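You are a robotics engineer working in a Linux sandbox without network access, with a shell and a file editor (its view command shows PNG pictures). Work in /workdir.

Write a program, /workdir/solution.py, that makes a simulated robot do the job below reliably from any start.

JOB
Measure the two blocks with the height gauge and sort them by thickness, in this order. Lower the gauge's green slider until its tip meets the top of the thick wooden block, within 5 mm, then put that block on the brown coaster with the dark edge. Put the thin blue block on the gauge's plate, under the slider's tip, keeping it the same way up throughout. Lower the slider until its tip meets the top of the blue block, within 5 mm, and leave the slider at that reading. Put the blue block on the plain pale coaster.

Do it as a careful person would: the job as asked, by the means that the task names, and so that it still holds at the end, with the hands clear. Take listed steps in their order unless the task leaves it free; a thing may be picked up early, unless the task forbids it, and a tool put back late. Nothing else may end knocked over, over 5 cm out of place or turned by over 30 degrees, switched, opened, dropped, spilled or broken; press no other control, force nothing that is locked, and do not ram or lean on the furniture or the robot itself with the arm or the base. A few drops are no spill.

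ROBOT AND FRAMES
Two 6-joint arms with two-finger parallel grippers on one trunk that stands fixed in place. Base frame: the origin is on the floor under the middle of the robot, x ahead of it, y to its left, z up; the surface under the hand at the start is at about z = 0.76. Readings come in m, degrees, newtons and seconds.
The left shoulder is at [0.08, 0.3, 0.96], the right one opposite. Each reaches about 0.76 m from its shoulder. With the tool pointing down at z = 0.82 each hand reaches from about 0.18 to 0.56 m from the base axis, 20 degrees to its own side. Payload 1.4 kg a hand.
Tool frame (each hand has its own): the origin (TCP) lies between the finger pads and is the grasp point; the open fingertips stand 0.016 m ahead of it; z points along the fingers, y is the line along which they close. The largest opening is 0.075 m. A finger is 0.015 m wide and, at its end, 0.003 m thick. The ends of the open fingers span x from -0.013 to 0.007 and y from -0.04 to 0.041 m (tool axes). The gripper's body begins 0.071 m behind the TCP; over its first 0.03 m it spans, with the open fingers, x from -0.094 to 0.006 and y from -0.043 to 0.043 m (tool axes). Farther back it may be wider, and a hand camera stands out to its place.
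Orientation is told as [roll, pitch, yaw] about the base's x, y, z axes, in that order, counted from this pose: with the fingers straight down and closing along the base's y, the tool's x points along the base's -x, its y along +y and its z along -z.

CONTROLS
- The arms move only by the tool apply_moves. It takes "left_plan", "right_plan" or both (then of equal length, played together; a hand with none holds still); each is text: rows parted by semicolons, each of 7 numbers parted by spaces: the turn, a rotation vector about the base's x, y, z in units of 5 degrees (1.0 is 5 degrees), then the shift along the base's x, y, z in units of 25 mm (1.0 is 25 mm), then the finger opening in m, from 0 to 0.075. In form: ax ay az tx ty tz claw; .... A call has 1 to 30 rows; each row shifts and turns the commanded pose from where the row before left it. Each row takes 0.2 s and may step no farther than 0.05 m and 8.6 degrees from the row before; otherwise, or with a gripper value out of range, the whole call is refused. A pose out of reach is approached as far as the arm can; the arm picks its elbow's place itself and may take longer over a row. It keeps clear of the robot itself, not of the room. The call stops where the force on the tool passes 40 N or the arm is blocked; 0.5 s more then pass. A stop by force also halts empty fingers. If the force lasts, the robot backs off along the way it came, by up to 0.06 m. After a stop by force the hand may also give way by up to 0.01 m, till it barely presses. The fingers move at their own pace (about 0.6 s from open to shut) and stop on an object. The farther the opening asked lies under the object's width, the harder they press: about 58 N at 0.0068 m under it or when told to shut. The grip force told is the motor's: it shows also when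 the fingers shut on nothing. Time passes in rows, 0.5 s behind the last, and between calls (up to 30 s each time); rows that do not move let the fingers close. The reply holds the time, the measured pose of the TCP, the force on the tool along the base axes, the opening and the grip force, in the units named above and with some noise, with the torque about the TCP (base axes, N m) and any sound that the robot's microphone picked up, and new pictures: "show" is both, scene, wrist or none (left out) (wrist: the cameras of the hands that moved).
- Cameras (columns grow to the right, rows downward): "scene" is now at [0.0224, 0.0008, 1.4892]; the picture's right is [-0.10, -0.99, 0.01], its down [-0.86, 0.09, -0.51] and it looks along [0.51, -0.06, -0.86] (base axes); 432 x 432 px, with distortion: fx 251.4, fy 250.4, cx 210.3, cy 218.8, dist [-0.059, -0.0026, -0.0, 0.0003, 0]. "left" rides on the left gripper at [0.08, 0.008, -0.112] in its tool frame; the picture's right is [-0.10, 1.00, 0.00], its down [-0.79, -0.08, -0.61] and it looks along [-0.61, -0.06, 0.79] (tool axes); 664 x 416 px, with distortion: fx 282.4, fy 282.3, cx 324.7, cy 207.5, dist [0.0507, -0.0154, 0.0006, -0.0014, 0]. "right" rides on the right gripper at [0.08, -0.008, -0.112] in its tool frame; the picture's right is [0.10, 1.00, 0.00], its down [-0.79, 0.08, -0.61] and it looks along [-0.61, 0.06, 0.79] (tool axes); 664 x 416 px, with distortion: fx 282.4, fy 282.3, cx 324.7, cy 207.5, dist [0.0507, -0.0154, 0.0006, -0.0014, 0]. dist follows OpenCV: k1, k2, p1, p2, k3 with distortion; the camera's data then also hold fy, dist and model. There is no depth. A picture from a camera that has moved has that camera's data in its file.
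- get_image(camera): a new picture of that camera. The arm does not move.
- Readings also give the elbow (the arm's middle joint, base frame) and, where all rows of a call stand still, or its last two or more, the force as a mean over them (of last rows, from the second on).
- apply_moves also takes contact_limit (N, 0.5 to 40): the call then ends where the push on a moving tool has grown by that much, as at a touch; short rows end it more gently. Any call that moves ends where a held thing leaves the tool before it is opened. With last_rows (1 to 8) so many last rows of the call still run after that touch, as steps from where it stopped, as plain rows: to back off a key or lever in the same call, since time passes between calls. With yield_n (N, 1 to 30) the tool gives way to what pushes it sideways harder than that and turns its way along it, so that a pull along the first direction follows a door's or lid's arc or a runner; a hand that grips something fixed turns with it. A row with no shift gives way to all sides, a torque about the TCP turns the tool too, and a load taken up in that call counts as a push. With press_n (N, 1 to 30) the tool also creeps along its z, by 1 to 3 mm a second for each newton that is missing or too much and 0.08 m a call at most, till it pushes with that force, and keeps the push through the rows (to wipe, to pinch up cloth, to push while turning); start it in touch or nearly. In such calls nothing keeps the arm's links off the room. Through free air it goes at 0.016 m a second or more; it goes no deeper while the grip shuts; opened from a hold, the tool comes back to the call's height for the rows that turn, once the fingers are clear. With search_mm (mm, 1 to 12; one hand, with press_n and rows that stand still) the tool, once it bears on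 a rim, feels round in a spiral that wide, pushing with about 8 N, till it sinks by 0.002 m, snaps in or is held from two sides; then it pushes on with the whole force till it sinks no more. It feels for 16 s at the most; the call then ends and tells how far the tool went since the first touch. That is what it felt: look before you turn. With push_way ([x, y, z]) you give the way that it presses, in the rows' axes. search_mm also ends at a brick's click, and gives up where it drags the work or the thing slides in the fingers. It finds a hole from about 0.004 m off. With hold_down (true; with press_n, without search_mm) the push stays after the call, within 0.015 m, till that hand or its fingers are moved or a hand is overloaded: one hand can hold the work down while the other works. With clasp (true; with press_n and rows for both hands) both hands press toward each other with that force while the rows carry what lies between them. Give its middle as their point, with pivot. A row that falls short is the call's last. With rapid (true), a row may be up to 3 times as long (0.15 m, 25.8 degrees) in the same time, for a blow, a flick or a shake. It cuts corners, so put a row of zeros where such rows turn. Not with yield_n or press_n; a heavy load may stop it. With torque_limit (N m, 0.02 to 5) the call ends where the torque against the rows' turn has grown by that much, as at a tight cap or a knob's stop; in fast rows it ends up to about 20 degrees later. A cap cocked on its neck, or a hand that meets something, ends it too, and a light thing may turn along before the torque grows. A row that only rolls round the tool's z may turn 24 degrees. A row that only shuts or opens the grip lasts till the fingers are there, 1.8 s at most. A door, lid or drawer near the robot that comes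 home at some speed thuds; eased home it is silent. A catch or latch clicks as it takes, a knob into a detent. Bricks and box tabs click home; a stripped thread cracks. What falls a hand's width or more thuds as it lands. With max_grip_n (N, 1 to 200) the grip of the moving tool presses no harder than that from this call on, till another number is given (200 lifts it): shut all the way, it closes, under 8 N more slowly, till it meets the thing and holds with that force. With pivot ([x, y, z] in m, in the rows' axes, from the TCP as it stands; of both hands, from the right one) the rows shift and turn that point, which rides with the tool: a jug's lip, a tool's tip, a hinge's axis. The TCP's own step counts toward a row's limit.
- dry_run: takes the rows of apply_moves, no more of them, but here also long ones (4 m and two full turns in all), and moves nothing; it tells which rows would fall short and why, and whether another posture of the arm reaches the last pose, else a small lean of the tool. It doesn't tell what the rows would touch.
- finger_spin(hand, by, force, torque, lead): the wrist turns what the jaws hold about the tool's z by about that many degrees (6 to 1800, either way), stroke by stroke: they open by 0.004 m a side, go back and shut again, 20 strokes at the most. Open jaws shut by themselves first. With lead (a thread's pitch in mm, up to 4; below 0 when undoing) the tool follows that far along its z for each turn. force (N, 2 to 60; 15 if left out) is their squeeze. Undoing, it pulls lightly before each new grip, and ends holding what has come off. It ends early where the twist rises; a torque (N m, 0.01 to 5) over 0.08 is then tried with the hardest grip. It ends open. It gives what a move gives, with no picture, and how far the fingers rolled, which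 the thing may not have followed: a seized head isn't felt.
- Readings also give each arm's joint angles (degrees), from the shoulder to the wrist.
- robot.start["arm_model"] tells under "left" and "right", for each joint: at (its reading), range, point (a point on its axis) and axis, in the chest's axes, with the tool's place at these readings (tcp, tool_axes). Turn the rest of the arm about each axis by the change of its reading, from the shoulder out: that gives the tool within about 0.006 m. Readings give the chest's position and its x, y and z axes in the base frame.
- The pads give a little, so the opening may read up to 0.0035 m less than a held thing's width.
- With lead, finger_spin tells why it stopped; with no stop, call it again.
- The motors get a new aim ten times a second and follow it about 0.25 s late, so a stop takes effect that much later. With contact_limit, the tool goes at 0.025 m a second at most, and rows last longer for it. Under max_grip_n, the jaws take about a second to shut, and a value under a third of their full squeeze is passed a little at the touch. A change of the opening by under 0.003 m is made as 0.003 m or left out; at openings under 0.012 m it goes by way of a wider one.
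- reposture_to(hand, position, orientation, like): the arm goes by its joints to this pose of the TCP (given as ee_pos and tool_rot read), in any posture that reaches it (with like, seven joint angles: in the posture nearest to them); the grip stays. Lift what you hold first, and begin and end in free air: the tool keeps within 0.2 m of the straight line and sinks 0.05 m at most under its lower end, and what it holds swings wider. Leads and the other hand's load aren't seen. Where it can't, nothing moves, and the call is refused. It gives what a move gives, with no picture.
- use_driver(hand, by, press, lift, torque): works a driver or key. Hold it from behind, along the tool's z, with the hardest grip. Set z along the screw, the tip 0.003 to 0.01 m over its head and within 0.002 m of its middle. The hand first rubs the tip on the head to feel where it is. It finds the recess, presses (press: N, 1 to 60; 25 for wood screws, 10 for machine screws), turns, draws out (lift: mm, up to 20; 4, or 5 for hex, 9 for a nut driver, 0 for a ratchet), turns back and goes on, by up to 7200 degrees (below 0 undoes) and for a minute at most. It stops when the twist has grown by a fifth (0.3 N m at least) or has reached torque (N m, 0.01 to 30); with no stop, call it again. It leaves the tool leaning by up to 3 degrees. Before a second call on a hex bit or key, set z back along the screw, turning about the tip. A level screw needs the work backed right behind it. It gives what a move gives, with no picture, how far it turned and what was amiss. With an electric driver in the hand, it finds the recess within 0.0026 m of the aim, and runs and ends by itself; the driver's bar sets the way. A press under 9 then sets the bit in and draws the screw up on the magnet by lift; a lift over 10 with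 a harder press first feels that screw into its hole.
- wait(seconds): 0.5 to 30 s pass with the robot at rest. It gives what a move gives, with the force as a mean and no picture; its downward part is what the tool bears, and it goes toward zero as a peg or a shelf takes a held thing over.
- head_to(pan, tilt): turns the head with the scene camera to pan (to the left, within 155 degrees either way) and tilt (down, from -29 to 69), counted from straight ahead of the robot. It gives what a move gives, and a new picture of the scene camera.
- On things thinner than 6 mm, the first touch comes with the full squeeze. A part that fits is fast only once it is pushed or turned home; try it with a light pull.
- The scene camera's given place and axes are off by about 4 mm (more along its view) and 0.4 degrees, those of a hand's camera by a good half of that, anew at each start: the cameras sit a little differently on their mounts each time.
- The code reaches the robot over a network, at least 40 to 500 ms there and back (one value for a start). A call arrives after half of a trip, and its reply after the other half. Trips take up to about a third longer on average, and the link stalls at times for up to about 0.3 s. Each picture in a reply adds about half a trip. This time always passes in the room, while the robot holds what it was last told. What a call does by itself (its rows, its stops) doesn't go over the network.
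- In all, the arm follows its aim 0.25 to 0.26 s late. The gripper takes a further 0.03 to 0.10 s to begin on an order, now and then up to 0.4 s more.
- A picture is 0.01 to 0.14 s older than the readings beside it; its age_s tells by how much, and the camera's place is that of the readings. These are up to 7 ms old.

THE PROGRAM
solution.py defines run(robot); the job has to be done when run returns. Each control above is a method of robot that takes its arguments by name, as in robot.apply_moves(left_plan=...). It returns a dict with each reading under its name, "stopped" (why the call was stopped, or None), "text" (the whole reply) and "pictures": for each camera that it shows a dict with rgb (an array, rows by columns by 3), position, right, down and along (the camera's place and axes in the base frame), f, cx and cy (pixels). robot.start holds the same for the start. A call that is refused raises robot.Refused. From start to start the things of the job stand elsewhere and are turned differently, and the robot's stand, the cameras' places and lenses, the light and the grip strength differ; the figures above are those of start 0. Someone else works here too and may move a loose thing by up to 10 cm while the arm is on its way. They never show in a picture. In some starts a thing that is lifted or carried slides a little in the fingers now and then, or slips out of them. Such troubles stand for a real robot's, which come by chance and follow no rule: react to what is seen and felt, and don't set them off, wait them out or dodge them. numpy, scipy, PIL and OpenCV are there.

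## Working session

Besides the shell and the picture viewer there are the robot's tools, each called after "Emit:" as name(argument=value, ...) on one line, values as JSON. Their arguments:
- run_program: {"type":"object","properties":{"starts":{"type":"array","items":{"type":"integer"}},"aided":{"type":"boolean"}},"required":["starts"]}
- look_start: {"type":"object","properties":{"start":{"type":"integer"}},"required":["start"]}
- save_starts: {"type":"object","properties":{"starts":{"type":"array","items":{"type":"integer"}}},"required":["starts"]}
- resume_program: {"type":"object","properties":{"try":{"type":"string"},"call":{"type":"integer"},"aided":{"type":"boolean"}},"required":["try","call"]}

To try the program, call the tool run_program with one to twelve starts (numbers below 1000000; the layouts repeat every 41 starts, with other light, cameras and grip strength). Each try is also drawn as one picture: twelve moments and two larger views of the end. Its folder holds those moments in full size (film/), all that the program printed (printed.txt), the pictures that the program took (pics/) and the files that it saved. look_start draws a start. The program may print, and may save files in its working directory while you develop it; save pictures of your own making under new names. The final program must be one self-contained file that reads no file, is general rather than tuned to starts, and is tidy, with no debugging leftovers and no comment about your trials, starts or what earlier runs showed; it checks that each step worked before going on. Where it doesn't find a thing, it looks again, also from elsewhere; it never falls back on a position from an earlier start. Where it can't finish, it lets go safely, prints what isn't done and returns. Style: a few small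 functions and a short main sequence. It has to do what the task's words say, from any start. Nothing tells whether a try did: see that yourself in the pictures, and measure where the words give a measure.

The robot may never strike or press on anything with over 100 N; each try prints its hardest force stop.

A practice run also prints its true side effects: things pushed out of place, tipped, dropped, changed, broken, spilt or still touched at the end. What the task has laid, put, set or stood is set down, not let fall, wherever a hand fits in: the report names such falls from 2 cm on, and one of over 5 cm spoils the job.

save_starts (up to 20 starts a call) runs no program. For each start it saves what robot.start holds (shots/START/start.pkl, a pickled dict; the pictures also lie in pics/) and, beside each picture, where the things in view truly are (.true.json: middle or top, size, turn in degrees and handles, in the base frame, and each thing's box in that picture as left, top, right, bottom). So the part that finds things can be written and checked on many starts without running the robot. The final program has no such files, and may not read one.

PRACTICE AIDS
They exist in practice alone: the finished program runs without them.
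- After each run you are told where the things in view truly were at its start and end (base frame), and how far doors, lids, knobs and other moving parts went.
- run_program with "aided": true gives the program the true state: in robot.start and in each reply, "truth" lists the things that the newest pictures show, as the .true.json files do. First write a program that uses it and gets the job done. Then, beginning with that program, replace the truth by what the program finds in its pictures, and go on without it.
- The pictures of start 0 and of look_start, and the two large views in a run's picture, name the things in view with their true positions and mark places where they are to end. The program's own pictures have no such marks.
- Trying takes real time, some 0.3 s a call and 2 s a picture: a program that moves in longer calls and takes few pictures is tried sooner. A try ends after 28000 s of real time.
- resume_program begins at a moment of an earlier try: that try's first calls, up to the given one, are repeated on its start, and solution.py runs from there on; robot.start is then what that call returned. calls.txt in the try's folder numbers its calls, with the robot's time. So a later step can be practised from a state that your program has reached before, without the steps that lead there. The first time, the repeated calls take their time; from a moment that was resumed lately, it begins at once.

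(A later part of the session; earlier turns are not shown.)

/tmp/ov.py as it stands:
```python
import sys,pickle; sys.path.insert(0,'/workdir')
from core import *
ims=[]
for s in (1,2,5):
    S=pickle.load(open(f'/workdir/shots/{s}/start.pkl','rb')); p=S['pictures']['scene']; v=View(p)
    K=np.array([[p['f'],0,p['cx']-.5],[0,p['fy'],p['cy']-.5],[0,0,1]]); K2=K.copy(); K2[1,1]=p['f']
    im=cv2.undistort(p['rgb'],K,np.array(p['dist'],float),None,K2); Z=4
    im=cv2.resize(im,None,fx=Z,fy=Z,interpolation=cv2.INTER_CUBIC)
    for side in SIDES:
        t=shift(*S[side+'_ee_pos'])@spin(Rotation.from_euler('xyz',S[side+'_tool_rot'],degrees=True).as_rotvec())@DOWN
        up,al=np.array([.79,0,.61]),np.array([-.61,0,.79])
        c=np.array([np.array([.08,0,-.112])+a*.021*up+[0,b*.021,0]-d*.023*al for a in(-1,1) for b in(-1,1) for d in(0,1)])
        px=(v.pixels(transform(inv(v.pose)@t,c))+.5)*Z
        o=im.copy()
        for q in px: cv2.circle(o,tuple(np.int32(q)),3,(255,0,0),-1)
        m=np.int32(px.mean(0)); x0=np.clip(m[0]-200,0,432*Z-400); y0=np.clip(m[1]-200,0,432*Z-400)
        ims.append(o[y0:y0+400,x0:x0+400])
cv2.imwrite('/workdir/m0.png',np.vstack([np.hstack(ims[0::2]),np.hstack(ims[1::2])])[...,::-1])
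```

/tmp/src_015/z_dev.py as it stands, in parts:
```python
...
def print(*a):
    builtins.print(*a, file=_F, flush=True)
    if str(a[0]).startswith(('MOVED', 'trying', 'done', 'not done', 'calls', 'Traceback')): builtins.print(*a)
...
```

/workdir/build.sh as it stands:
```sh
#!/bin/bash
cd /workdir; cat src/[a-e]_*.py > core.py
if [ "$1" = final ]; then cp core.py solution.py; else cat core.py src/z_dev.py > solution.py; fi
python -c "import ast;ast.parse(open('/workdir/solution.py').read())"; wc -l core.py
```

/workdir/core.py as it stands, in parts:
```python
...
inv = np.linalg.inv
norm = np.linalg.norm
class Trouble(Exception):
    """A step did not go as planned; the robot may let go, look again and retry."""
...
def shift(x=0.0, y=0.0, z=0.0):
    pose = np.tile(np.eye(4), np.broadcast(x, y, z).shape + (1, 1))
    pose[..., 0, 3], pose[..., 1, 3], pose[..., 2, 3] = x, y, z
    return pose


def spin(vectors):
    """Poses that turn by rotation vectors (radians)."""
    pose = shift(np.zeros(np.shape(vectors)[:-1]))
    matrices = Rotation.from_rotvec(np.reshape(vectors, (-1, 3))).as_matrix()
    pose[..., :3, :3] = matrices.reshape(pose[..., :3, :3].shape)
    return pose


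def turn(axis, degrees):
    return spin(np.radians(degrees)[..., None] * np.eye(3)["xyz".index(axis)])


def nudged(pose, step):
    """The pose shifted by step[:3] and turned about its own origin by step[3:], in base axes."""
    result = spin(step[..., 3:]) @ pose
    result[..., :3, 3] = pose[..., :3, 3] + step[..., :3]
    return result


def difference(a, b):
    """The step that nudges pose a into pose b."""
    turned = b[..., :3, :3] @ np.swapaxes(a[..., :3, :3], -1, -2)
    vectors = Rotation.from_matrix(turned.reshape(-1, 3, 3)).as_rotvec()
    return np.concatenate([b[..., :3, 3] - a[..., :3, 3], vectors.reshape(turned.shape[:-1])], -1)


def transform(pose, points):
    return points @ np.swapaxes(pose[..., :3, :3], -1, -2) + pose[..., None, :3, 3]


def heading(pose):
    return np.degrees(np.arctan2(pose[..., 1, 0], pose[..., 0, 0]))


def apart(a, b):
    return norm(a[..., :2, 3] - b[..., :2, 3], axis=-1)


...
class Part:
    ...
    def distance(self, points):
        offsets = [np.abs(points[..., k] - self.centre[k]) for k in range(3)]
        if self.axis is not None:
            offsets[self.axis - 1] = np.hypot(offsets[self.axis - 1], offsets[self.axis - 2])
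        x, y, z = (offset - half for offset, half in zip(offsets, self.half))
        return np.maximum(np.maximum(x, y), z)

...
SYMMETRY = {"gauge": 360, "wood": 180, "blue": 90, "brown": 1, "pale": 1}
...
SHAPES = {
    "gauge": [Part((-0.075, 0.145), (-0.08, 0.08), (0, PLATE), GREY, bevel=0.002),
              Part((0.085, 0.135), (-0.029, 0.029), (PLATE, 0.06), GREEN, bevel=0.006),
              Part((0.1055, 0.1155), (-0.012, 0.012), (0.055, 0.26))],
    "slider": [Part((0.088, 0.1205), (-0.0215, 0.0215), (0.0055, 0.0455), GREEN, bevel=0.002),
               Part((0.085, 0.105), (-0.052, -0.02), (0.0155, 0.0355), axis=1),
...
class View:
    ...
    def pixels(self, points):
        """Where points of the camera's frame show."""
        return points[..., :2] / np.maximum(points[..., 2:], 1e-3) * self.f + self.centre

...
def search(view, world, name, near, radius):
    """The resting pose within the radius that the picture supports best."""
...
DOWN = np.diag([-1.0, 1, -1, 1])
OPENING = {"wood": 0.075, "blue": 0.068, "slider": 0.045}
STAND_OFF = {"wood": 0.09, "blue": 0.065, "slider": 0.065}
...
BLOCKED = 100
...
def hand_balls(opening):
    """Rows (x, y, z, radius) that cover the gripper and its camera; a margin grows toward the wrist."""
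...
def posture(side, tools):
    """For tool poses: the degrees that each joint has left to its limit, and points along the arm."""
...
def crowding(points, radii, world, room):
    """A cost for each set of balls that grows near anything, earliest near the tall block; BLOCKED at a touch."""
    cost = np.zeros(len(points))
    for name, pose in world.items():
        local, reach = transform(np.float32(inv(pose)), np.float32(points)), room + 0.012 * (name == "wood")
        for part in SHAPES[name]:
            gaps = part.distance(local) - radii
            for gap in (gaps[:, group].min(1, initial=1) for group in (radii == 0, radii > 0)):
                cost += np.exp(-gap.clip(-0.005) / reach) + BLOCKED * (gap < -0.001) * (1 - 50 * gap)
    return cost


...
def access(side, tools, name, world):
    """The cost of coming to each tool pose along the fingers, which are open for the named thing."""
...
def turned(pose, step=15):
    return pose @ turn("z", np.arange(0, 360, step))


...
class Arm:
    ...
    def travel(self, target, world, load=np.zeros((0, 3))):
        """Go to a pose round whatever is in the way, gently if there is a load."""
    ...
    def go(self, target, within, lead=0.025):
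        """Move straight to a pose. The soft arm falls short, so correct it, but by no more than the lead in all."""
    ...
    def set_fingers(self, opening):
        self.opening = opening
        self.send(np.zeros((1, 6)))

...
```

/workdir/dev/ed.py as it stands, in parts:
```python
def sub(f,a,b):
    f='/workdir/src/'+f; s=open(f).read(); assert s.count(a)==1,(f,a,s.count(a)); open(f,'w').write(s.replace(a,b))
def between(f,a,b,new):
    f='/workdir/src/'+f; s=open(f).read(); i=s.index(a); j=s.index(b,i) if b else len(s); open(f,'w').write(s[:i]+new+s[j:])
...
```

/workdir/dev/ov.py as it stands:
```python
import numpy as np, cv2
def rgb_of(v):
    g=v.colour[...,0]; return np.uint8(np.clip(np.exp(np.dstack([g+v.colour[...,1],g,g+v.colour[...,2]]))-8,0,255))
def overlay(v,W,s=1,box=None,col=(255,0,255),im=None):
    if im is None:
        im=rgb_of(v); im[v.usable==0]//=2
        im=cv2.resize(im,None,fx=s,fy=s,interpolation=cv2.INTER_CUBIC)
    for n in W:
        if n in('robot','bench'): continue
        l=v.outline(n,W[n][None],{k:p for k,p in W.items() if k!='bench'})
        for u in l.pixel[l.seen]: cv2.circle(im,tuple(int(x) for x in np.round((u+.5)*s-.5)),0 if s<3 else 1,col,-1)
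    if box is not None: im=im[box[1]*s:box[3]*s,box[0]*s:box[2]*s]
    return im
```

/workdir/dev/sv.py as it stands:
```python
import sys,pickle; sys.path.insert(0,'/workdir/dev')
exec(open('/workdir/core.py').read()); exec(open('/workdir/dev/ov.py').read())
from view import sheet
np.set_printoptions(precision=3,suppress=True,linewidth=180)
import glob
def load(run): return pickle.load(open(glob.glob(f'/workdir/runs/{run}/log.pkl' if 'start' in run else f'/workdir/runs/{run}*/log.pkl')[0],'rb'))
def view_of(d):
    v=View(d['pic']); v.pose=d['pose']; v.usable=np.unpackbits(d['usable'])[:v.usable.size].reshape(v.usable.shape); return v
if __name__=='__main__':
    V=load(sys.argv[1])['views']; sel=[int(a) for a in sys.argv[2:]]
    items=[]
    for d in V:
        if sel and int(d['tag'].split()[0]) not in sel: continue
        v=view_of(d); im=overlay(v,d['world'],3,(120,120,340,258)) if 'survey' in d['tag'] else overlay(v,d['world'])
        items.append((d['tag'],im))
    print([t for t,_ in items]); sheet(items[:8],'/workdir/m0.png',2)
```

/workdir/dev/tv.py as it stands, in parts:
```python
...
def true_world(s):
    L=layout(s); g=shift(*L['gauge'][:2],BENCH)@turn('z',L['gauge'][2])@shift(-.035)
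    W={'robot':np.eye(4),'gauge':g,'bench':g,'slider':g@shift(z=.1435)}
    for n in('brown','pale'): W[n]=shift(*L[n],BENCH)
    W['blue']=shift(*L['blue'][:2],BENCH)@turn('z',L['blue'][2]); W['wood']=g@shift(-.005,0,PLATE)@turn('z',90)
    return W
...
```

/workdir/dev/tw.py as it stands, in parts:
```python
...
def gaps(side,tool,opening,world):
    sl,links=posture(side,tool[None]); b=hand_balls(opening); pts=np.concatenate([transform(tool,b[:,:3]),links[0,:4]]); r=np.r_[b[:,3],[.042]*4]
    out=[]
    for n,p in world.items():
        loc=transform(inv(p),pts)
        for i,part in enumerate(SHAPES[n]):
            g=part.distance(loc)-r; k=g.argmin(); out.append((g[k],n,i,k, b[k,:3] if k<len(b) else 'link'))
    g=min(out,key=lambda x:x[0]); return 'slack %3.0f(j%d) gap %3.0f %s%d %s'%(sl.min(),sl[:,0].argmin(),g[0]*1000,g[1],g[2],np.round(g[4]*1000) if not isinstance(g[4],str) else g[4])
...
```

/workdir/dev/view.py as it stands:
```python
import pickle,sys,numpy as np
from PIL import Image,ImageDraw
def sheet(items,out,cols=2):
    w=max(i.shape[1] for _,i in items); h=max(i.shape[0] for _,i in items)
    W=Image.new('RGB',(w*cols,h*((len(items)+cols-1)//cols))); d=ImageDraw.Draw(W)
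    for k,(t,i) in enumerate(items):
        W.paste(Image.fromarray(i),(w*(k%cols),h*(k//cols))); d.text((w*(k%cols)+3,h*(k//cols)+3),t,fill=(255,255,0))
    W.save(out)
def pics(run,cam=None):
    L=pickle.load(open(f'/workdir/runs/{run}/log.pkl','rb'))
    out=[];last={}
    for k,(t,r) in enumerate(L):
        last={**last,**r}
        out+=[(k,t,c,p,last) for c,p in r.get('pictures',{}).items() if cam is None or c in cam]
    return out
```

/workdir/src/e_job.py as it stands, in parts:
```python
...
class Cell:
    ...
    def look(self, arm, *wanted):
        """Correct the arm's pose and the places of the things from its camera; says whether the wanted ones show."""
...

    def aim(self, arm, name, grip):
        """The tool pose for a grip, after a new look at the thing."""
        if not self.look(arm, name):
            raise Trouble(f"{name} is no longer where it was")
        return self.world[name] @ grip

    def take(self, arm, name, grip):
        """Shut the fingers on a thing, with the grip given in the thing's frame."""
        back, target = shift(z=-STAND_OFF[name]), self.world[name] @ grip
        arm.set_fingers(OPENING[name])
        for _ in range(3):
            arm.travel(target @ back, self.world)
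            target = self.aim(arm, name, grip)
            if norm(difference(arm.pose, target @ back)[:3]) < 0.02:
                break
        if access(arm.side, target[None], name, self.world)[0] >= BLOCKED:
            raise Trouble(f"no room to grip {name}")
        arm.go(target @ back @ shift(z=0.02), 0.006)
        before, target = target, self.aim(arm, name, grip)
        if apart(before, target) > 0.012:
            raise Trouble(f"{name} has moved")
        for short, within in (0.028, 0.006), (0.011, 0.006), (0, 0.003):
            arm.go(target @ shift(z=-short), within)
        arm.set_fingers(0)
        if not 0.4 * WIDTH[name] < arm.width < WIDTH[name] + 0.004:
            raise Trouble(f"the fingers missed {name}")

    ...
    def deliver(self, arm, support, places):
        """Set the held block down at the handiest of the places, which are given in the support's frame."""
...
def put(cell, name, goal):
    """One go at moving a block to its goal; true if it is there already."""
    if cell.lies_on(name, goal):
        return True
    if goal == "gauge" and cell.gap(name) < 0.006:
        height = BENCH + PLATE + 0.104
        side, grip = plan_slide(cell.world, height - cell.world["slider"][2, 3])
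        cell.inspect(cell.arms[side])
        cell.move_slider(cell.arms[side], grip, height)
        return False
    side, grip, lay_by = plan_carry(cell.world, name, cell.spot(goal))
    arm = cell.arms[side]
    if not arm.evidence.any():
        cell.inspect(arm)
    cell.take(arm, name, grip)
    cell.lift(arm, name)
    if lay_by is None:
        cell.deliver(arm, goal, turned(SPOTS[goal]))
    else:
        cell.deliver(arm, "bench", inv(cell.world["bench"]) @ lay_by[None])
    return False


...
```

View /workdir/runs/016_start38/film.png

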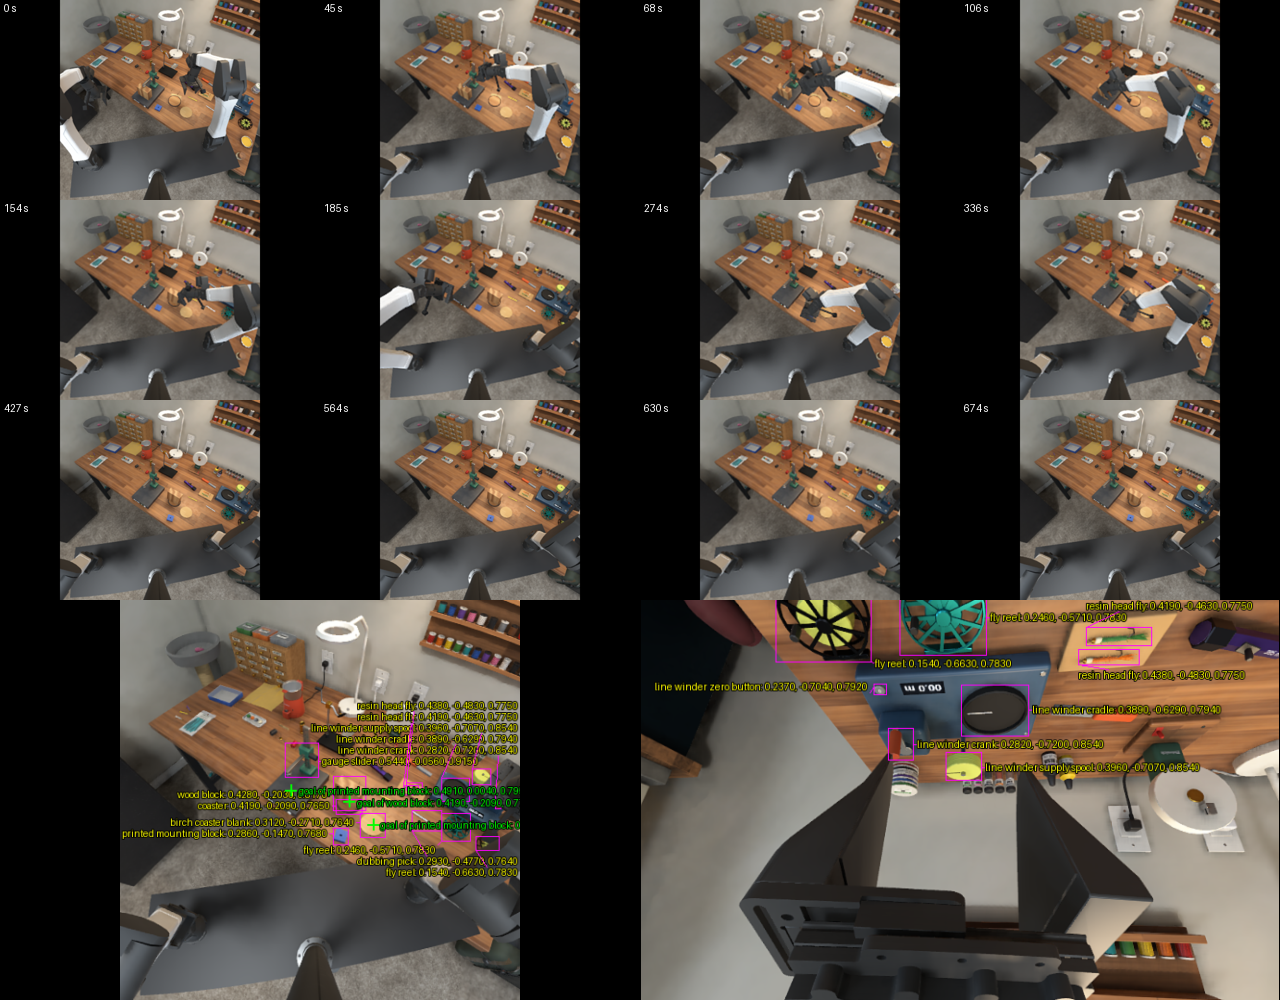

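```bash
cd /workdir; sed -n '69,73p' runs/016_start38/calls.txt | cut -c1-400; python - <<'EOF'
import pickle
L=pickle.load(open('/workdir/runs/016_start38/log.pkl','rb'))['log']
for i in (69,70):
    k,kw,r=L[i]; print(i+1,k,{a:b for a,b in r.items() if a.startswith('left') or a=='stopped'}); print(list(r))
EOF
grep -v "go off" runs/016_start38/detail.txt | cut -c1-200 | grep -n "plan carry\|TROUBLE\|survey" | tail -24; tail -30 runs/016_start38/detail.txt | cut -c1-200
```

```text
69 192.4 s apply_moves
70 193.6 s apply_moves
71 203.2 s apply_moves
72 210.8 s apply_moves
73 212.2 s apply_moves
70 apply_moves {'stopped': None, 'left_ee_pos': [0.3278, -0.0546, 0.8338], 'left_tool_rot': [2.3, -56.2, -43.3], 'left_contact_force': [0.7, 0.5, 2.5], 'left_mean force': [0.76, 0.4, 2.1], 'left_wrist_torque': [0.04, 0.1, -0.04], 'left_gripper_width': 0.068, 'left_grip_force': 0.0, 'left_joint angles': [57.3, 22.1, 0.0, 133.9, -31.2, 103.9, 8.0], 'left_elbow': [0.124, 0.1992, 1.205], "left joints allow a turn about the tool's z of": [130.0, -110.0]}
['stopped', 't', 'left_ee_pos', 'left_tool_rot', 'left_contact_force', 'left_mean force', 'left_wrist_torque', 'left_gripper_width', 'left_grip_force', 'left_joint angles', 'left_elbow', 'right_ee_pos', 'right_tool_rot', 'right_contact_force', 'right_mean force', 'right_wrist_torque', 'right_gripper_width', 'right_grip_force', 'right_joint angles', 'right_elbow', "left joints allow a turn about the tool's z of", 'chest position', 'chest axes', 'head pan, tilt', 'truth']
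71 apply_moves {'stopped': None, 'left_ee_pos': [0.294, -0.1081, 0.8253], 'left_tool_rot': [2.0, -54.6, -39.3], 'left_contact_force': [2.1, -2.5, -1.4], 'left_wrist_torque': [0.03, 0.07, -0.09], 'left_gripper_width': 0.068, 'left_grip_force': 0.1, 'left_joint angles': [67.1, 28.6, 0.0, 123.1, -22.4, 114.3, 17.2], 'left_elbow': [0.1169, 0.1649, 1.192], 'left hand out of reach, approached as far as the arm can': "row 22 (row 22: the arm would meet the robot's body; short by 0.031 m and 0.0 degrees)", "left joints allow a turn about the tool's z of": [100.0, 0.0]}
['stopped', 't', 'left_ee_pos', 'left_tool_rot', 'left_contact_force', 'left_wrist_torque', 'left_gripper_width', 'left_grip_force', 'left_joint angles', 'left_elbow', 'left hand out of reach, approached as far as the arm can', 'right_ee_pos', 'right_tool_rot', 'right_contact_force', 'right_wrist_torque', 'right_gripper_width', 'right_grip_force', 'right_joint angles', 'right_elbow', "left joints allow a turn about the tool's z of", 'chest position', 'chest axes', 'head pan, tilt', 'truth']
70:   [71] travel TROUBLE the left hand cannot reach there
71:   [71] take TROUBLE the left hand cannot reach there
74:[74] t=214 survey ga(491 6 760 -44) wo(426 -201 770 -137) bl(312 -121 760 -39) br(421 -206 760 -45) pa(314 -269 760 -46) rd 98.3 | ga 0.71/0.84 sl 0.71/0.92 bl 0.76/1.00 br 0.71/0.52 pa 0.77/1.00 wo 0
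75:  plan carry blue right tilt 15 [-0.  -1.7 21.5] [358.  -73.5 760. ]
87:   [87] deliver TROUBLE no room to set blue down
99:[104] t=285 survey ga(491 6 760 -44) wo(425 -201 770 -137) bl(290 -144 760 -31) br(421 -206 760 -46) pa(314 -268 760 -46) rd 97.3 | ga 0.71/0.83 sl 0.72/0.92 br 0.70/0.51 pa 0.78/1.00 wo 0.60/1.00 bl 
100:  plan carry blue right tilt 15 [-0.  -1.7 21.5] [358.  -73.5 760. ]
112:   [116] deliver TROUBLE no room to set blue down
124:[132] t=356 survey ga(491 6 760 -44) wo(426 -201 770 -136) bl(287 -147 760 -28) br(421 -206 760 -46) pa(314 -269 760 -46) rd 96.9 | ga 0.71/0.83 sl 0.73/0.92 br 0.71/0.54 pa 0.78/1.00 wo 0.60/1.00 bl 
125:  plan carry blue right tilt 0 [ 0.   2.5 20. ] [ 288.  -145.1  760. ]
137:   [144] deliver TROUBLE no room to set blue down
149:[160] t=427 survey ga(491 6 760 -45) wo(426 -201 770 -136) bl(287 -145 760 -29) br(421 -206 760 -47) pa(314 -269 760 -46) rd 96.9 | ga 0.71/0.83 sl 0.72/0.92 br 0.72/0.53 pa 0.78/1.00 wo 0.60/1.00 bl 
150:  plan carry blue right tilt 0 [ 0.   2.5 20. ] [ 287.7 -144.1  760. ]
162:   [172] deliver TROUBLE no room to set blue down
173:[188] t=497 survey ga(491 6 760 -44) wo(426 -201 770 -136) bl(286 -145 760 -32) br(421 -206 760 -48) pa(314 -269 760 -46) rd 96.9 | ga 0.71/0.83 sl 0.72/0.92 br 0.73/0.52 pa 0.78/1.00 wo 0.60/1.00 bl 
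174:  plan carry blue right tilt 15 [-0.  -1.7 21.5] [358.  -73.6 760. ]
186:   [200] deliver TROUBLE no room to set blue down
198:[216] t=564 survey ga(491 6 760 -44) wo(425 -201 770 -138) bl(286 -147 760 -31) br(421 -206 760 -47) pa(314 -269 760 -46) rd 96.7 | ga 0.71/0.83 sl 0.72/0.92 br 0.73/0.52 pa 0.78/1.00 wo 0.60/1.00 bl 
199:  plan carry blue right tilt 15 [-0.  -1.7 21.5] [357.8 -73.5 760. ]
211:   [228] deliver TROUBLE no room to set blue down
223:[244] t=632 survey ga(491 6 760 -44) wo(426 -201 770 -137) bl(289 -146 760 -23) br(421 -206 760 -47) pa(314 -269 760 -46) rd 96.6 | ga 0.71/0.84 sl 0.72/0.92 br 0.72/0.53 pa 0.78/1.00 wo 0.59/1.00 bl 
224:  plan carry blue left tilt 52 [ 0.  24.1 20.2] None
230:   [254] go TROUBLE the left hand is held up
231:   [254] take TROUBLE the left hand is held up
    [229] travel right to [ 287.3 -146.7  796.3] off [-1.2  0.1  1.4] [0.  0.1 0.2]
  [230] look right () -> True corr [-0.3  0.3  0.9] [-0.1  0.1  0.1] | ga 0.35/0.30 sl 0.00/0.00 br 0.51/0.45 pa 0.57/0.23 wo 0.42/0.38 bl 0.00/0.00
        ga(491 6 760 -44) wo(426 -203 770 -135) bl(286 -145 777 -29) br(420 -207 760 -48) pa(312 -270 760 -47) rd 96.6 grip change [0. 0. 0.] [0. 0. 0.]
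    [230] go off [-1.5  0.4  2.4] [-0.   0.2  0.3]
      TRUTH blue (0.282, -0.146, 0.775, 60.0, 0) -> (0.29, -0.143, 0.774, 61.0, 1)
      TRUTH blue (0.29, -0.143, 0.774, 61.0, 1) -> (0.291, -0.142, 0.77, 61.0, 1)
      TRUTH blue (0.291, -0.142, 0.77, 61.0, 1) -> (0.286, -0.146, 0.765, 61.0, 0)
      TRUTH blue (0.286, -0.146, 0.765, 61.0, 0) -> (0.286, -0.147, 0.76, 61.0, 0)
    [238] pressed True at [ 286.9 -147.2  783.7]
    [238] go off [0. 0. 0.] [0. 0. 0.]
    [240] go off [-1.6 -0.5 -1.4] [-0.1  0.1 -0.1]
    [241] go off [-0.5 -0.5 -0.4] [-0.3  0.1 -0.1]
    [242] go off [ 1.5  0.8 -0.4] [ 0.2 -0.2  0.1]
  [242] delivered ga(491 6 760 -44) wo(426 -203 770 -135) bl(288 -145 760 -29) br(420 -207 760 -48) pa(312 -270 760 -47) rd 96.6
    [243] travel right to [ 200. -500. 1020.] off [4.4 2.1 0.6] [-0.1 -0.4  0.6]
[244] t=632 survey ga(491 6 760 -44) wo(426 -201 770 -137) bl(289 -146 760 -23) br(421 -206 760 -47) pa(314 -269 760 -46) rd 96.6 | ga 0.71/0.84 sl 0.72/0.92 br 0.72/0.53 pa 0.78/1.00 wo 0.59/1.00 bl 
  plan carry blue left tilt 52 [ 0.  24.1 20.2] None
    [247] travel left to [318.8 -76.9 820.2] off [4.7 2.3 1.8] [ 0.2 -0.5  0.8]
  [248] look left ('blue',) -> True corr [2.7 0.8 0.9] [ 0.4 -0.1  0.2] | ga 0.06/0.02 sl 0.00/0.00 br 0.64/0.49 pa 0.89/0.90 wo 0.79/0.81 bl 0.79/1.00
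        ga(491 6 760 -44) wo(428 -201 770 -136) bl(283 -148 760 -27) br(420 -207 760 -47) pa(313 -268 760 -46) rd 96.6 
    [249] go off [0.3 1.  0.4] [-0.1  0.1  0.1]
  [250] look left ('blue',) -> True corr [ 0.2 -0.9 -0.2] [ 0.2  0.1 -0. ] | ga 0.00/0.00 sl 0.00/0.00 br 0.63/0.43 pa 0.83/0.81 wo 0.66/0.43 bl 0.78/1.00
        ga(491 6 760 -44) wo(428 -201 770 -136) bl(282 -150 760 -27) br(420 -207 760 -47) pa(313 -268 760 -46) rd 96.6 
    [251] go off [ 1.3 -3.3  3.6] [-0.8 -0.2 -0.6]
   [254] go TROUBLE the left hand is held up
   [254] take TROUBLE the left hand is held up
trying again: the left hand is held up
    [256] travel left to [ 200.  500. 1020.] off [-13.4  -2.7 -18.8] [-1.5 -2.8 -2.1]
not done: measure the blue block; put the blue block on the pale coaster; see that the blocks and the slider have stayed in place
calls 256 sim time 673.9 cpu 185
```

```bash
cd /workdir; cat > /tmp/t.py <<'EOF'
import sys; sys.path.insert(0,'/workdir/dev')
import pickle; exec(open('/workdir/core.py').read()); np.set_printoptions(precision=3,suppress=True,linewidth=200)
D=pickle.load(open('/workdir/runs/016_start38/log.pkl','rb')); L=D['log']
for i in range(248,256):
    k,kw,r=L[i]; rows=np.array([x.split() for x in kw['left_plan'].split(';')],float)
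    print(i+1,rows[:,3:6].sum(0)*25,r['left_ee_pos'],r['left_tool_rot'],r['left_contact_force'],r['left_joint angles'],[k for k in r if 'reach' in k])
v=D['views'][-1]; W=v['world']; b=v['before']; print(v['tag'])
err=difference(b['reading'],b['pose'])
for i in range(250,254):
    r=L[i][2]; a=Rotation.from_euler("xyz", r["left_tool_rot"], degrees=True); T=nudged(shift(*r['left_ee_pos'])@spin(a.as_rotvec())@DOWN,err)
    bb=hand_balls(.068); pts=transform(T,bb[:,:3]); out=[]
    for n,p in W.items():
        for j,part in enumerate(SHAPES[n]):
            g=part.distance(transform(inv(p),pts))-bb[:,3]; out.append((round(g.min()*1000),n,j,bb[g.argmin(),:3]))
    print(i+1,sorted(out,key=lambda x:x[0])[:3], posture('left',T[None])[0].T)
EOF
python /tmp/t.py
```

```text
249 [-15.813 -21.012 -15.025] [0.305, -0.1128, 0.8163] [9.7, -52.8, -127.7] [-2.7, 3.6, 0.6] [47.6, 39.2, 0.0, 100.4, 13.6, 41.8, -63.2] []
250 [0. 0. 0.] [0.305, -0.1129, 0.8163] [9.7, -52.8, -127.7] [-2.6, 3.2, 0.9] [47.6, 39.2, 0.0, 100.4, 13.6, 41.8, -63.2] []
251 [ -8.28  -13.597 -10.748] [0.2972, -0.1299, 0.8099] [11.1, -53.5, -128.9] [-1.5, 1.9, 2.0] [49.7, 40.9, 0.0, 100.2, 8.9, 42.4, -60.1] []
252 [ -7.252  -8.723 -14.078] [0.3001, -0.1344, 0.8037] [11.1, -51.5, -126.8] [-3.1, 6.6, 7.9] [50.6, 41.6, 0.0, 99.9, 7.3, 45.5, -57.8] []
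253 [-10.13   -4.625  -7.545] [0.3014, -0.1371, 0.8037] [10.7, -51.8, -125.5] [-0.1, 5.5, 10.5] [50.8, 41.9, 0.0, 99.7, 6.3, 45.9, -56.2] []
254 [10.13   4.625  7.545] [0.3021, -0.136, 0.8039] [10.8, -51.6, -125.7] [-0.7, 3.1, 7.2] [50.7, 41.7, 0.0, 99.7, 6.7, 46.0, -56.6] []
255 [ 68.46  567.335 145.92 ] [0.3596, 0.4289, 0.9335] [-1.3, -41.0, -1.8] [1.0, -0.4, -1.1] [-31.1, -9.4, 0.0, 129.9, 24.0, 68.0, -26.2] []
256 [-167.347   78.353   75.31 ] [0.1906, 0.5076, 1.0057] [-1.4, -34.2, 50.0] [2.3, 0.5, -3.7] [-61.4, -27.3, 0.0, 123.1, 50.8, 82.2, -9.5] []
250 look left ('blue',)
251 [(-2, 'gauge', 0, array([ 0.089,  0.019, -0.107])), (15, 'blue', 0, array([0.008, 0.034, 0.016])), (25, 'bench', 0, array([ 0.008, -0.037,  0.016]))] [[ 92.443 126.843  60.384  72.616  71.483  26.872  53.691]]
252 [(-3, 'gauge', 0, array([ 0.089,  0.019, -0.107])), (10, 'blue', 0, array([-0.001, -0.037,  0.016])), (19, 'bench', 0, array([ 0.008, -0.037,  0.016]))] [[ 91.468 127.577  59.857  73.143  72.907  30.06   56.047]]
253 [(-3, 'gauge', 0, array([ 0.089,  0.019, -0.107])), (9, 'blue', 0, array([ 0.008, -0.037,  0.016])), (19, 'bench', 0, array([ 0.008, -0.037,  0.016]))] [[ 91.342 127.795  59.68   73.32   73.891  30.355  57.639]]
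254 [(-3, 'gauge', 0, array([ 0.089,  0.019, -0.107])), (10, 'blue', 0, array([-0.001, -0.037,  0.016])), (19, 'bench', 0, array([ 0.008, -0.037,  0.016]))] [[ 91.459 127.738  59.59   73.41   73.436  30.409  57.189]]
```

```bash
cd /workdir; cat > /tmp/t.py <<'EOF'
import sys,glob,re; sys.path.insert(0,'/workdir/dev')
from tv import *
seen=set()
for f in sorted(glob.glob('/workdir/runs/*/detail.txt')):
    t=open(f).read().split('\n'); s=int(f.split('start')[1].split('/')[0]); 
    idx=[i for i,l in enumerate(t) if l.startswith('MOVED')]
    if not idx: continue
    m=[re.findall(r'TRUTH (\w+) \(([^)]*)\) -> \(([^)]*)\)',t[i+1]) for i in idx]; m=[x[0] for x in m if x]
    if not m: continue
    g=inv(true_world(s%41)['gauge']); P=lambda x:(g@shift(*eval(x)[:3]))[:2,3]*1000
    print(f.split('/')[3],[x[0] for x in m],P(m[0][1]).round(),'->',P(m[-1][2]).round(), eval(m[-1][2])[3]-eval(m[0][1])[3], [t[i].split()[-1] for i in idx])
EOF
python /tmp/t.py
```

```text
010_start9 ['wood', 'brown', 'blue'] [  48. -168.] -> [ -35. -395.] 136.0 ['54', '158', '333']
011_start1 ['blue'] [ -67. -151.] -> [ -32. -204.] -1.0 ['65']
011_start11 ['blue', 'blue'] [ -35. -135.] -> [ -28. -213.] -2.0 ['68', '69']
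012_start18 ['wood'] [ 117. -290.] -> [ 116. -317.] 12.0 ['171']
012_start23 ['wood'] [ 118. -266.] -> [ 108. -276.] 18.0 ['114']
014_start25 ['blue'] [ -20. -213.] -> [ -35. -148.] 0.0 ['73']
014_start9 ['blue'] [ -60. -238.] -> [  25. -276.] 0.0 ['96']
015_start28 ['blue', 'blue'] [ -54. -150.] -> [ -49. -231.] -1.0 ['72', '73']
016_start38 ['blue', 'blue'] [ -23. -136.] -> [ -40. -217.] 0.0 ['69', '70']
016_start39 ['blue'] [ -60. -158.] -> [ -53. -249.] 1.0 ['75']
```

```bash
cd /workdir; cat > /tmp/e.py <<'EOF'
import sys; sys.path.insert(0,'/workdir/dev'); from ed import *
sub(J,'''        cell.deliver(arm, "bench", inv(cell.world["bench"]) @ lay_by[None])''','''        cell.deliver(arm, "bench", inv(cell.world["bench"]) @ turned(lay_by, SYMMETRY[name]))''')
between(J,'''    def aim(self, arm, name, grip):''','''        for short, within in (0.028''','''    def aim(self, arm, name, grip):
        """The tool pose for a grip, after a new look at the thing."""
        before = self.world[name]
        if not self.look(arm, name) or apart(before, self.world[name]) > 0.015:
            raise Trouble(f"{name} is no longer where it was")
        return self.world[name] @ grip

    def take(self, arm, name, grip):
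        """Shut the fingers on a thing, with the grip given in the thing's frame."""
        arm.set_fingers(OPENING[name])
        arm.travel(self.world[name] @ grip @ shift(z=-STAND_OFF[name]), self.world)
        target = self.aim(arm, name, grip)
        if access(arm.side, target[None], name, self.world)[0] >= BLOCKED:
            raise Trouble(f"no room to grip {name}")
        arm.go(target @ shift(z=0.02 - STAND_OFF[name]), 0.006)
        target = self.aim(arm, name, grip)
''')
sub(C,'''            for gap in (gaps[:, group].min(1, initial=1) for group in (radii == 0, radii > 0)):
                cost += np.exp(-gap.clip(-0.005) / reach) + BLOCKED * (gap < -0.001) * (1 - 50 * gap)
''','''            tips, body = (gaps[:, group].min(1, initial=1) for group in (radii == 0, radii > 0))
            cost += 3 * np.exp(-body.clip(0) / 0.0025)
            for gap in tips, body:
                cost += np.exp(-gap.clip(-0.005) / reach) + BLOCKED * (gap < -0.001) * (1 - 50 * gap)
''')
EOF
cat dev/ed.py; python /tmp/e.py; sed -n '/def aim/,/def let_go/p' src/e_job.py; grep -h "look .*-> True corr" runs/01[456]*/detail.txt | python -c "
import sys,re,numpy as np
d=[np.linalg.norm([float(x) for x in re.search(r'corr \[([^\]]*)\]',l).group(1).split()]) for l in sys.stdin if re.search(r\"\('(wood|blue|slider)',\)\",l)]
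print(len(d),np.percentile(d,[50,90,99,100]))"
```

```text
def sub(f,a,b):
    f='/workdir/src/'+f; s=open(f).read(); assert s.count(a)==1,(f,a,s.count(a)); open(f,'w').write(s.replace(a,b))
def between(f,a,b,new):
    f='/workdir/src/'+f; s=open(f).read(); i=s.index(a); j=s.index(b,i) if b else len(s); open(f,'w').write(s[:i]+new+s[j:])
A,B,C,D,J,Z='a_geometry.py','b_vision.py','c_plan.py','d_arm.py','e_job.py','z_dev.py'
    def aim(self, arm, name, grip):
        """The tool pose for a grip, after a new look at the thing."""
        before = self.world[name]
        if not self.look(arm, name) or apart(before, self.world[name]) > 0.015:
            raise Trouble(f"{name} is no longer where it was")
        return self.world[name] @ grip

    def take(self, arm, name, grip):
        """Shut the fingers on a thing, with the grip given in the thing's frame."""
        arm.set_fingers(OPENING[name])
        arm.travel(self.world[name] @ grip @ shift(z=-STAND_OFF[name]), self.world)
        target = self.aim(arm, name, grip)
        if access(arm.side, target[None], name, self.world)[0] >= BLOCKED:
            raise Trouble(f"no room to grip {name}")
        arm.go(target @ shift(z=0.02 - STAND_OFF[name]), 0.006)
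        target = self.aim(arm, name, grip)
        for short, within in (0.028, 0.006), (0.011, 0.006), (0, 0.003):
            arm.go(target @ shift(z=-short), within)
        arm.set_fingers(0)
        if not 0.4 * WIDTH[name] < arm.width < WIDTH[name] + 0.004:
            raise Trouble(f"the fingers missed {name}")

    def let_go(self, arm, name):
264 [ 2.47082796  5.26305005  8.47581969 11.72476013]
```

```bash
cd /workdir; cat > /tmp/t.py <<'EOF'
import sys,glob,pickle; exec(open('/workdir/core.py').read())
out=[]
for f in sorted(glob.glob('/workdir/runs/01[2456]*/log.pkl')):
    V=pickle.load(open(f,'rb'))['views']
    for v in V:
        b=v['before']
        if b and len(b['wanted'])==1 and b['wanted'][0] in('wood','blue'):
            n=b['wanted'][0]; out.append((round(float(apart(b['world'][n],v['world'][n]))*1000,1),n,f.split('/')[3],v['tag']))
out.sort(reverse=True); print(len(out)); [print(o) for o in out[:22]]
EOF
python /tmp/t.py
```

```text
226
(96.3, 'blue', '014_start9', "97 look left ('blue',)")
(91.8, 'blue', '016_start39', "76 look left ('blue',)")
(85.9, 'blue', '016_start38', "70 look left ('blue',)")
(82.8, 'blue', '015_start28', "73 look left ('blue',)")
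(67.9, 'blue', '014_start25', "74 look left ('blue',)")
(23.9, 'wood', '015_start31', "67 look right ('wood',)")
(20.7, 'wood', '016_start8', "67 look left ('wood',)")
(6.5, 'wood', '014_start9', "33 look right ('wood',)")
(5.8, 'blue', '016_start38', "248 look left ('blue',)")
(5.4, 'blue', '012_start21', "122 look left ('blue',)")
(5.0, 'wood', '014_start3', "33 look right ('wood',)")
(5.0, 'blue', '016_start35', "72 look left ('blue',)")
(4.8, 'blue', '014_start9', "136 look left ('blue',)")
(4.4, 'blue', '016_start8', "102 look left ('blue',)")
(4.3, 'blue', '012_start23', "68 look left ('blue',)")
(4.1, 'blue', '012_start18', "87 look left ('blue',)")
(4.0, 'blue', '015_start29', "75 look left ('blue',)")
(3.9, 'wood', '016_start37', "33 look right ('wood',)")
(3.8, 'wood', '015_start29', "34 look right ('wood',)")
(3.8, 'blue', '016_start36', "71 look right ('blue',)")
(3.6, 'wood', '015_start27', "36 look right ('wood',)")
(3.6, 'wood', '012_start23', "156 look right ('wood',)")
```

```bash
cd /workdir; for r in 015_start31 016_start8; do grep -v "go off" runs/$r/detail.txt | cut -c1-260 | awk '/delivered/{n++} n>=1' | head -12; grep -B40 -m1 delivered runs/$r/detail.txt | grep "TRUTH wood" | tail -2; done; cat dev/sf.py | head -30
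```

```text
  [62] delivered ga(527 35 760 -45) wo(341 -167 770 -120) bl(413 -58 760 -23) br(341 -167 760 -45) pa(228 -264 760 -44) rd 98.5
    [63] travel right to [ 200. -500. 1020.] off [3.9 2.  1.9] [-0.6 -0.3  1.1]
[64] t=121 survey ga(527 35 760 -44) wo(328 -148 770 -155) bl(413 -58 760 -23) br(340 -162 760 -45) pa(228 -264 760 -44) rd 98.5 | ga 0.71/0.80 sl 0.70/0.92 bl 0.81/1.00 br 0.52/0.37 pa 0.84/0.85 wo 0.48/1.00
  plan carry wood right tilt 15 [ 5.  0. 59.] None
    [66] travel right to [ 302.1 -160.1  915.9] off [-2.8 -3.8  1.9] [-0.5  0.1 -0.5]
  [67] look right ('wood',) -> True corr [3.3 3.2 1.3] [ 0.1 -0.  -0.2] | ga 0.56/0.48 sl 0.15/0.07 bl 0.69/0.63 br 0.54/0.55 pa 0.00/0.00 wo 0.43/0.96
        ga(527 35 760 -44) wo(348 -161 770 -122) bl(412 -57 760 -23) br(339 -163 760 -45) pa(228 -264 760 -44) rd 98.1 
    [68] travel right to [ 333.1 -184.9  915.9] off [2.8 2.8 4.7] [ 0.4 -0.5 -0.6]
  [69] look right ('wood',) -> True corr [-2.2  2.2 -0.2] [-0.2  0.1 -0.2] | ga 0.52/0.32 sl 0.04/0.16 bl 0.00/0.00 br 0.58/0.63 pa 0.00/0.00 wo 0.51/1.00
        ga(527 35 760 -44) wo(349 -161 770 -120) bl(412 -57 760 -23) br(339 -164 760 -45) pa(228 -264 760 -44) rd 95.3 
  [71] look right ('wood',) -> True corr [-0.6 -0.3  0.3] [-0.2 -0.   0. ] | ga 0.45/0.27 sl 0.00/0.00 bl 0.00/0.00 br 0.51/0.69 pa 0.00/0.00 wo 0.50/1.00
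        ga(527 35 760 -44) wo(349 -162 770 -120) bl(412 -57 760 -23) br(339 -164 760 -45) pa(228 -264 760 -44) rd 95.3 
      TRUTH wood (0.345, -0.16, 0.77, -121.0, 0) -> (0.348, -0.157, 0.77, -121.0, 0)
      TRUTH wood (0.348, -0.157, 0.77, -121.0, 0) -> (0.351, -0.154, 0.77, -121.0, 0)
  [62] delivered ga(393 400 760 0) wo(476 241 770 28) bl(363 273 760 -5) br(476 241 760 -2) pa(491 52 760 -0) rd 99.7
    [63] travel left to [ 200.  500. 1020.] off [ 0.1 -1.   0.7] [ 0.3 -0.5  0.6]
[64] t=150 survey ga(393 400 760 0) wo(463 244 770 66) bl(363 273 760 -5) br(478 243 760 -2) pa(491 52 760 -0) rd 99.7 | ga 0.73/0.76 sl 0.76/0.92 bl 0.80/1.00 br 0.67/0.41 pa 0.85/1.00 wo 0.51/1.00
  plan carry wood left tilt 30 [-5. -0. 59.] None
    [66] travel left to [443.4 197.8 906.9] off [0.3 2.7 3.1] [-0.3 -0.3 -0.2]
  [67] look left ('wood',) -> True corr [ 2.2 -0.3 -1. ] [-0.2 -0.3  0. ] | ga 0.62/0.59 sl 0.61/0.51 bl 0.79/0.77 br 0.49/0.45 pa 0.00/0.00 wo 0.58/0.90
        ga(393 400 760 0) wo(484 239 770 29) bl(362 272 760 -4) br(480 242 760 -2) pa(491 52 760 -0) rd 99.0 
  [69] look left ('wood',) -> True corr [ 0.6 -2.6  0.1] [0.2 0.8 0.1] | ga 0.54/0.45 sl 0.45/0.26 bl 0.00/0.00 br 0.56/0.58 pa 0.65/0.31 wo 0.57/1.00
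        ga(393 400 760 0) wo(484 238 770 28) bl(362 272 760 -4) br(479 242 760 -2) pa(491 51 760 -0) rd 99.3 
  [74] took wood left width 44.8 off [ 1.1 -0.1  2.3] [ 0.2 -0.1 -0.2]
      TRUTH wood (0.484, 0.241, 0.77, -152.0, 2) -> (0.474, 0.243, 0.771, -152.0, 3)
      TRUTH wood (0.474, 0.243, 0.771, -152.0, 3) -> (0.484, 0.239, 0.792, -152.0, 1)
      TRUTH wood (0.475, 0.241, 0.77, -153.0, 0) -> (0.48, 0.24, 0.77, -153.0, 1)
      TRUTH wood (0.48, 0.24, 0.77, -153.0, 1) -> (0.484, 0.241, 0.77, -152.0, 2)
import sys; sys.path.insert(0,'/workdir/dev')
from sv import *
items=[]
for a in sys.argv[1:]:
    run,n=a.split(':'); d=[d for d in load(run)['views'] if d['tag'].split()[0]==n][0]; v=view_of(d)
    im=overlay(v,d['world'],3,(120,120,340,258)) if 'survey' in d['tag'] else overlay(v,d['world'],2)
    if 'survey' not in d['tag']: im=cv2.resize(cv2.dilate(np.uint8((im==(255,0,255)).all(2)),np.ones((2,2)))[...,None]*np.uint8([255,0,255])|im,(664,416),interpolation=cv2.INTER_AREA)
    items.append((a+' '+d['tag'],im))
sheet(items,'/workdir/m0.png',2)
```

```bash
cd /workdir; cat dev/sv.py; cat > /tmp/t.py <<'EOF'
import sys; sys.path.insert(0,'/workdir/dev')
from sv import *
items=[]
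for run in '015_start31','016_start8':
    d=[d for d in load(run)['views'] if d['tag'].split()[0]=='64'][0]; v=view_of(d); W=d['world']
    c=v.pixels(transform(inv(v.pose),W['wood'][None,:3,3]+[0,0,.04]))[0].astype(int); box=(c[0]-40,c[1]-35,c[0]+40,c[1]+35)
    t=d['truth']['wood']; T=dict(W,wood=shift(*t[:3])@turn('z',t[3]))
    for lab,w in('plain',{}),('found',W),('true',T): items.append((run+lab,overlay(v,w,6,box)))
sheet(items,'/workdir/m0.png',3)
EOF
python /tmp/t.py
```

```text
import sys,pickle; sys.path.insert(0,'/workdir/dev')
exec(open('/workdir/core.py').read()); exec(open('/workdir/dev/ov.py').read())
from view import sheet
np.set_printoptions(precision=3,suppress=True,linewidth=180)
import glob
def load(run): return pickle.load(open(glob.glob(f'/workdir/runs/{run}/log.pkl' if 'start' in run else f'/workdir/runs/{run}*/log.pkl')[0],'rb'))
def view_of(d):
    v=View(d['pic']); v.pose=d['pose']; v.usable=np.unpackbits(d['usable'])[:v.usable.size].reshape(v.usable.shape); return v
if __name__=='__main__':
    V=load(sys.argv[1])['views']; sel=[int(a) for a in sys.argv[2:]]
    items=[]
    for d in V:
        if sel and int(d['tag'].split()[0]) not in sel: continue
        v=view_of(d); im=overlay(v,d['world'],3,(120,120,340,258)) if 'survey' in d['tag'] else overlay(v,d['world'])
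        items.append((d['tag'],im))
    print([t for t,_ in items]); sheet(items[:8],'/workdir/m0.png',2)
```

View /workdir/m0.png

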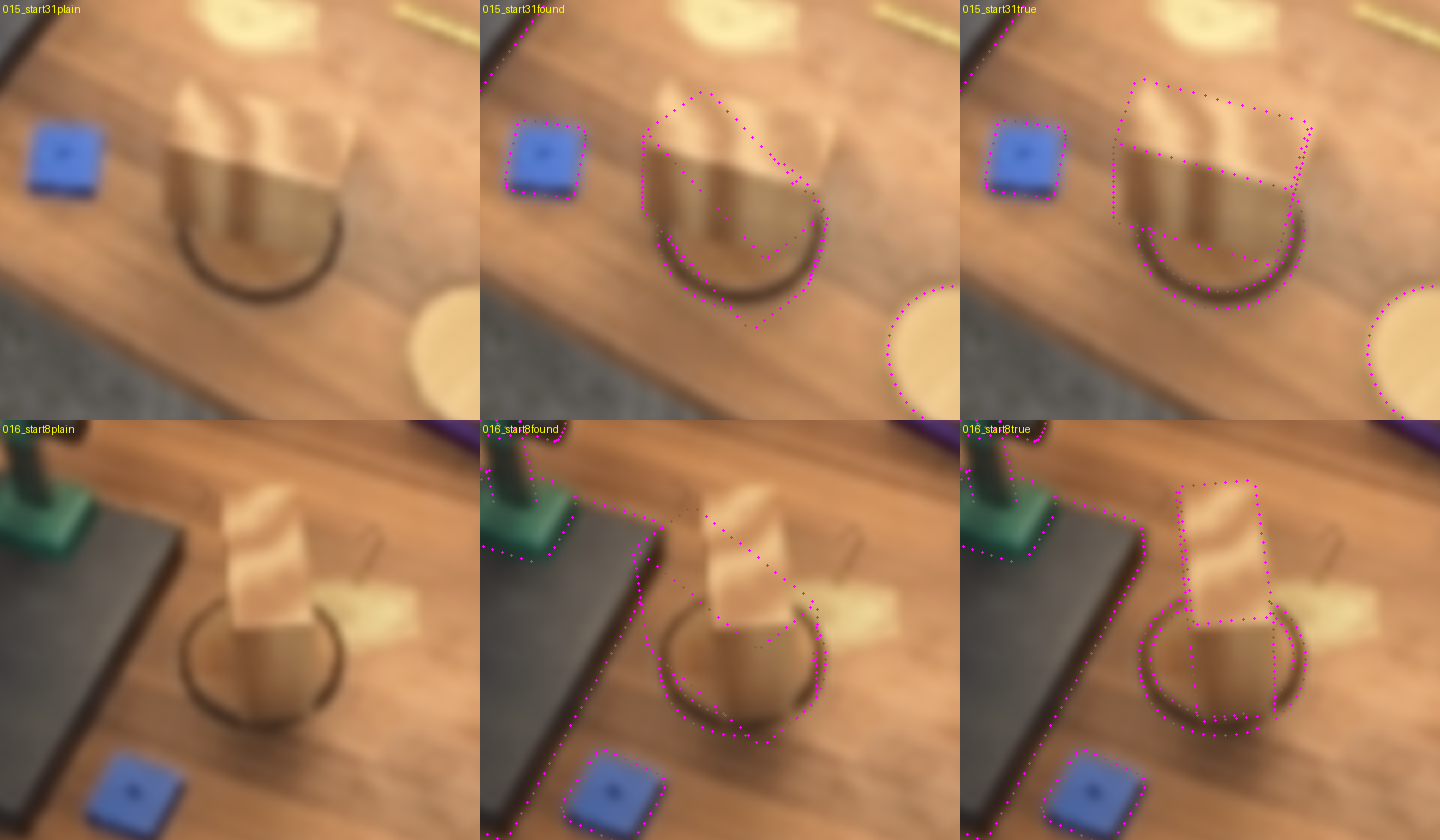

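```bash
cd /workdir; ./build.sh; cat > dev/wd.py <<'EOF'
# collect survey views with truth, for tests of the wood search
import sys,glob,pickle; sys.path.insert(0,'/workdir/dev')
exec(open('/workdir/core.py').read())
out=[]
for f in sorted(glob.glob('/workdir/runs/01[0-9]_*/log.pkl')):
    V=pickle.load(open(f,'rb'))['views']; last=None; k=0
    for i,v in enumerate(V):
        if 'survey' in v['tag'] and 'wood' in v['truth'] and v['truth']['wood'][4]<5:
            t=v['truth']['wood']; W=v['world']; key=(round(t[0],2),round(t[1],2))
            e=apart(W['wood'],shift(*t[:3]))-0; y=(heading(W['wood'])-t[3]+90)%180-90
            if abs(y)>10 or e>.016: print(f.split('/')[3],v['tag'],'err %.0f yaw %.0f'%(e*1000,y),t)
            if key!=last or abs(y)>10: out.append(dict(run=f.split('/')[3],tag=v['tag'],pic=v['pic'],world=W,truth=v['truth']))
            last=key
print(len(out)); pickle.dump(out,open('/tmp/woods.pkl','wb'))
EOF
python dev/wd.py
```

```text
1026 core.py
010_start14 93 survey err 419 yaw 55 (0.498, 0.184, 0.795, -152.0, 0)
010_start14 94 survey err 420 yaw 54 (0.498, 0.184, 0.795, -152.0, 0)
010_start14 95 survey err 420 yaw 54 (0.498, 0.184, 0.795, -152.0, 0)
010_start14 96 survey err 420 yaw 55 (0.498, 0.184, 0.795, -152.0, 0)
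010_start14 97 survey err 419 yaw 56 (0.498, 0.184, 0.795, -152.0, 0)
010_start14 98 survey err 419 yaw 55 (0.498, 0.184, 0.795, -152.0, 0)
010_start14 99 survey err 420 yaw 55 (0.498, 0.184, 0.795, -152.0, 0)
015_start31 64 survey err 24 yaw -34 (0.351, -0.154, 0.77, -121.0, 0)
016_start8 64 survey err 21 yaw 38 (0.484, 0.241, 0.77, -152.0, 2)
104
```

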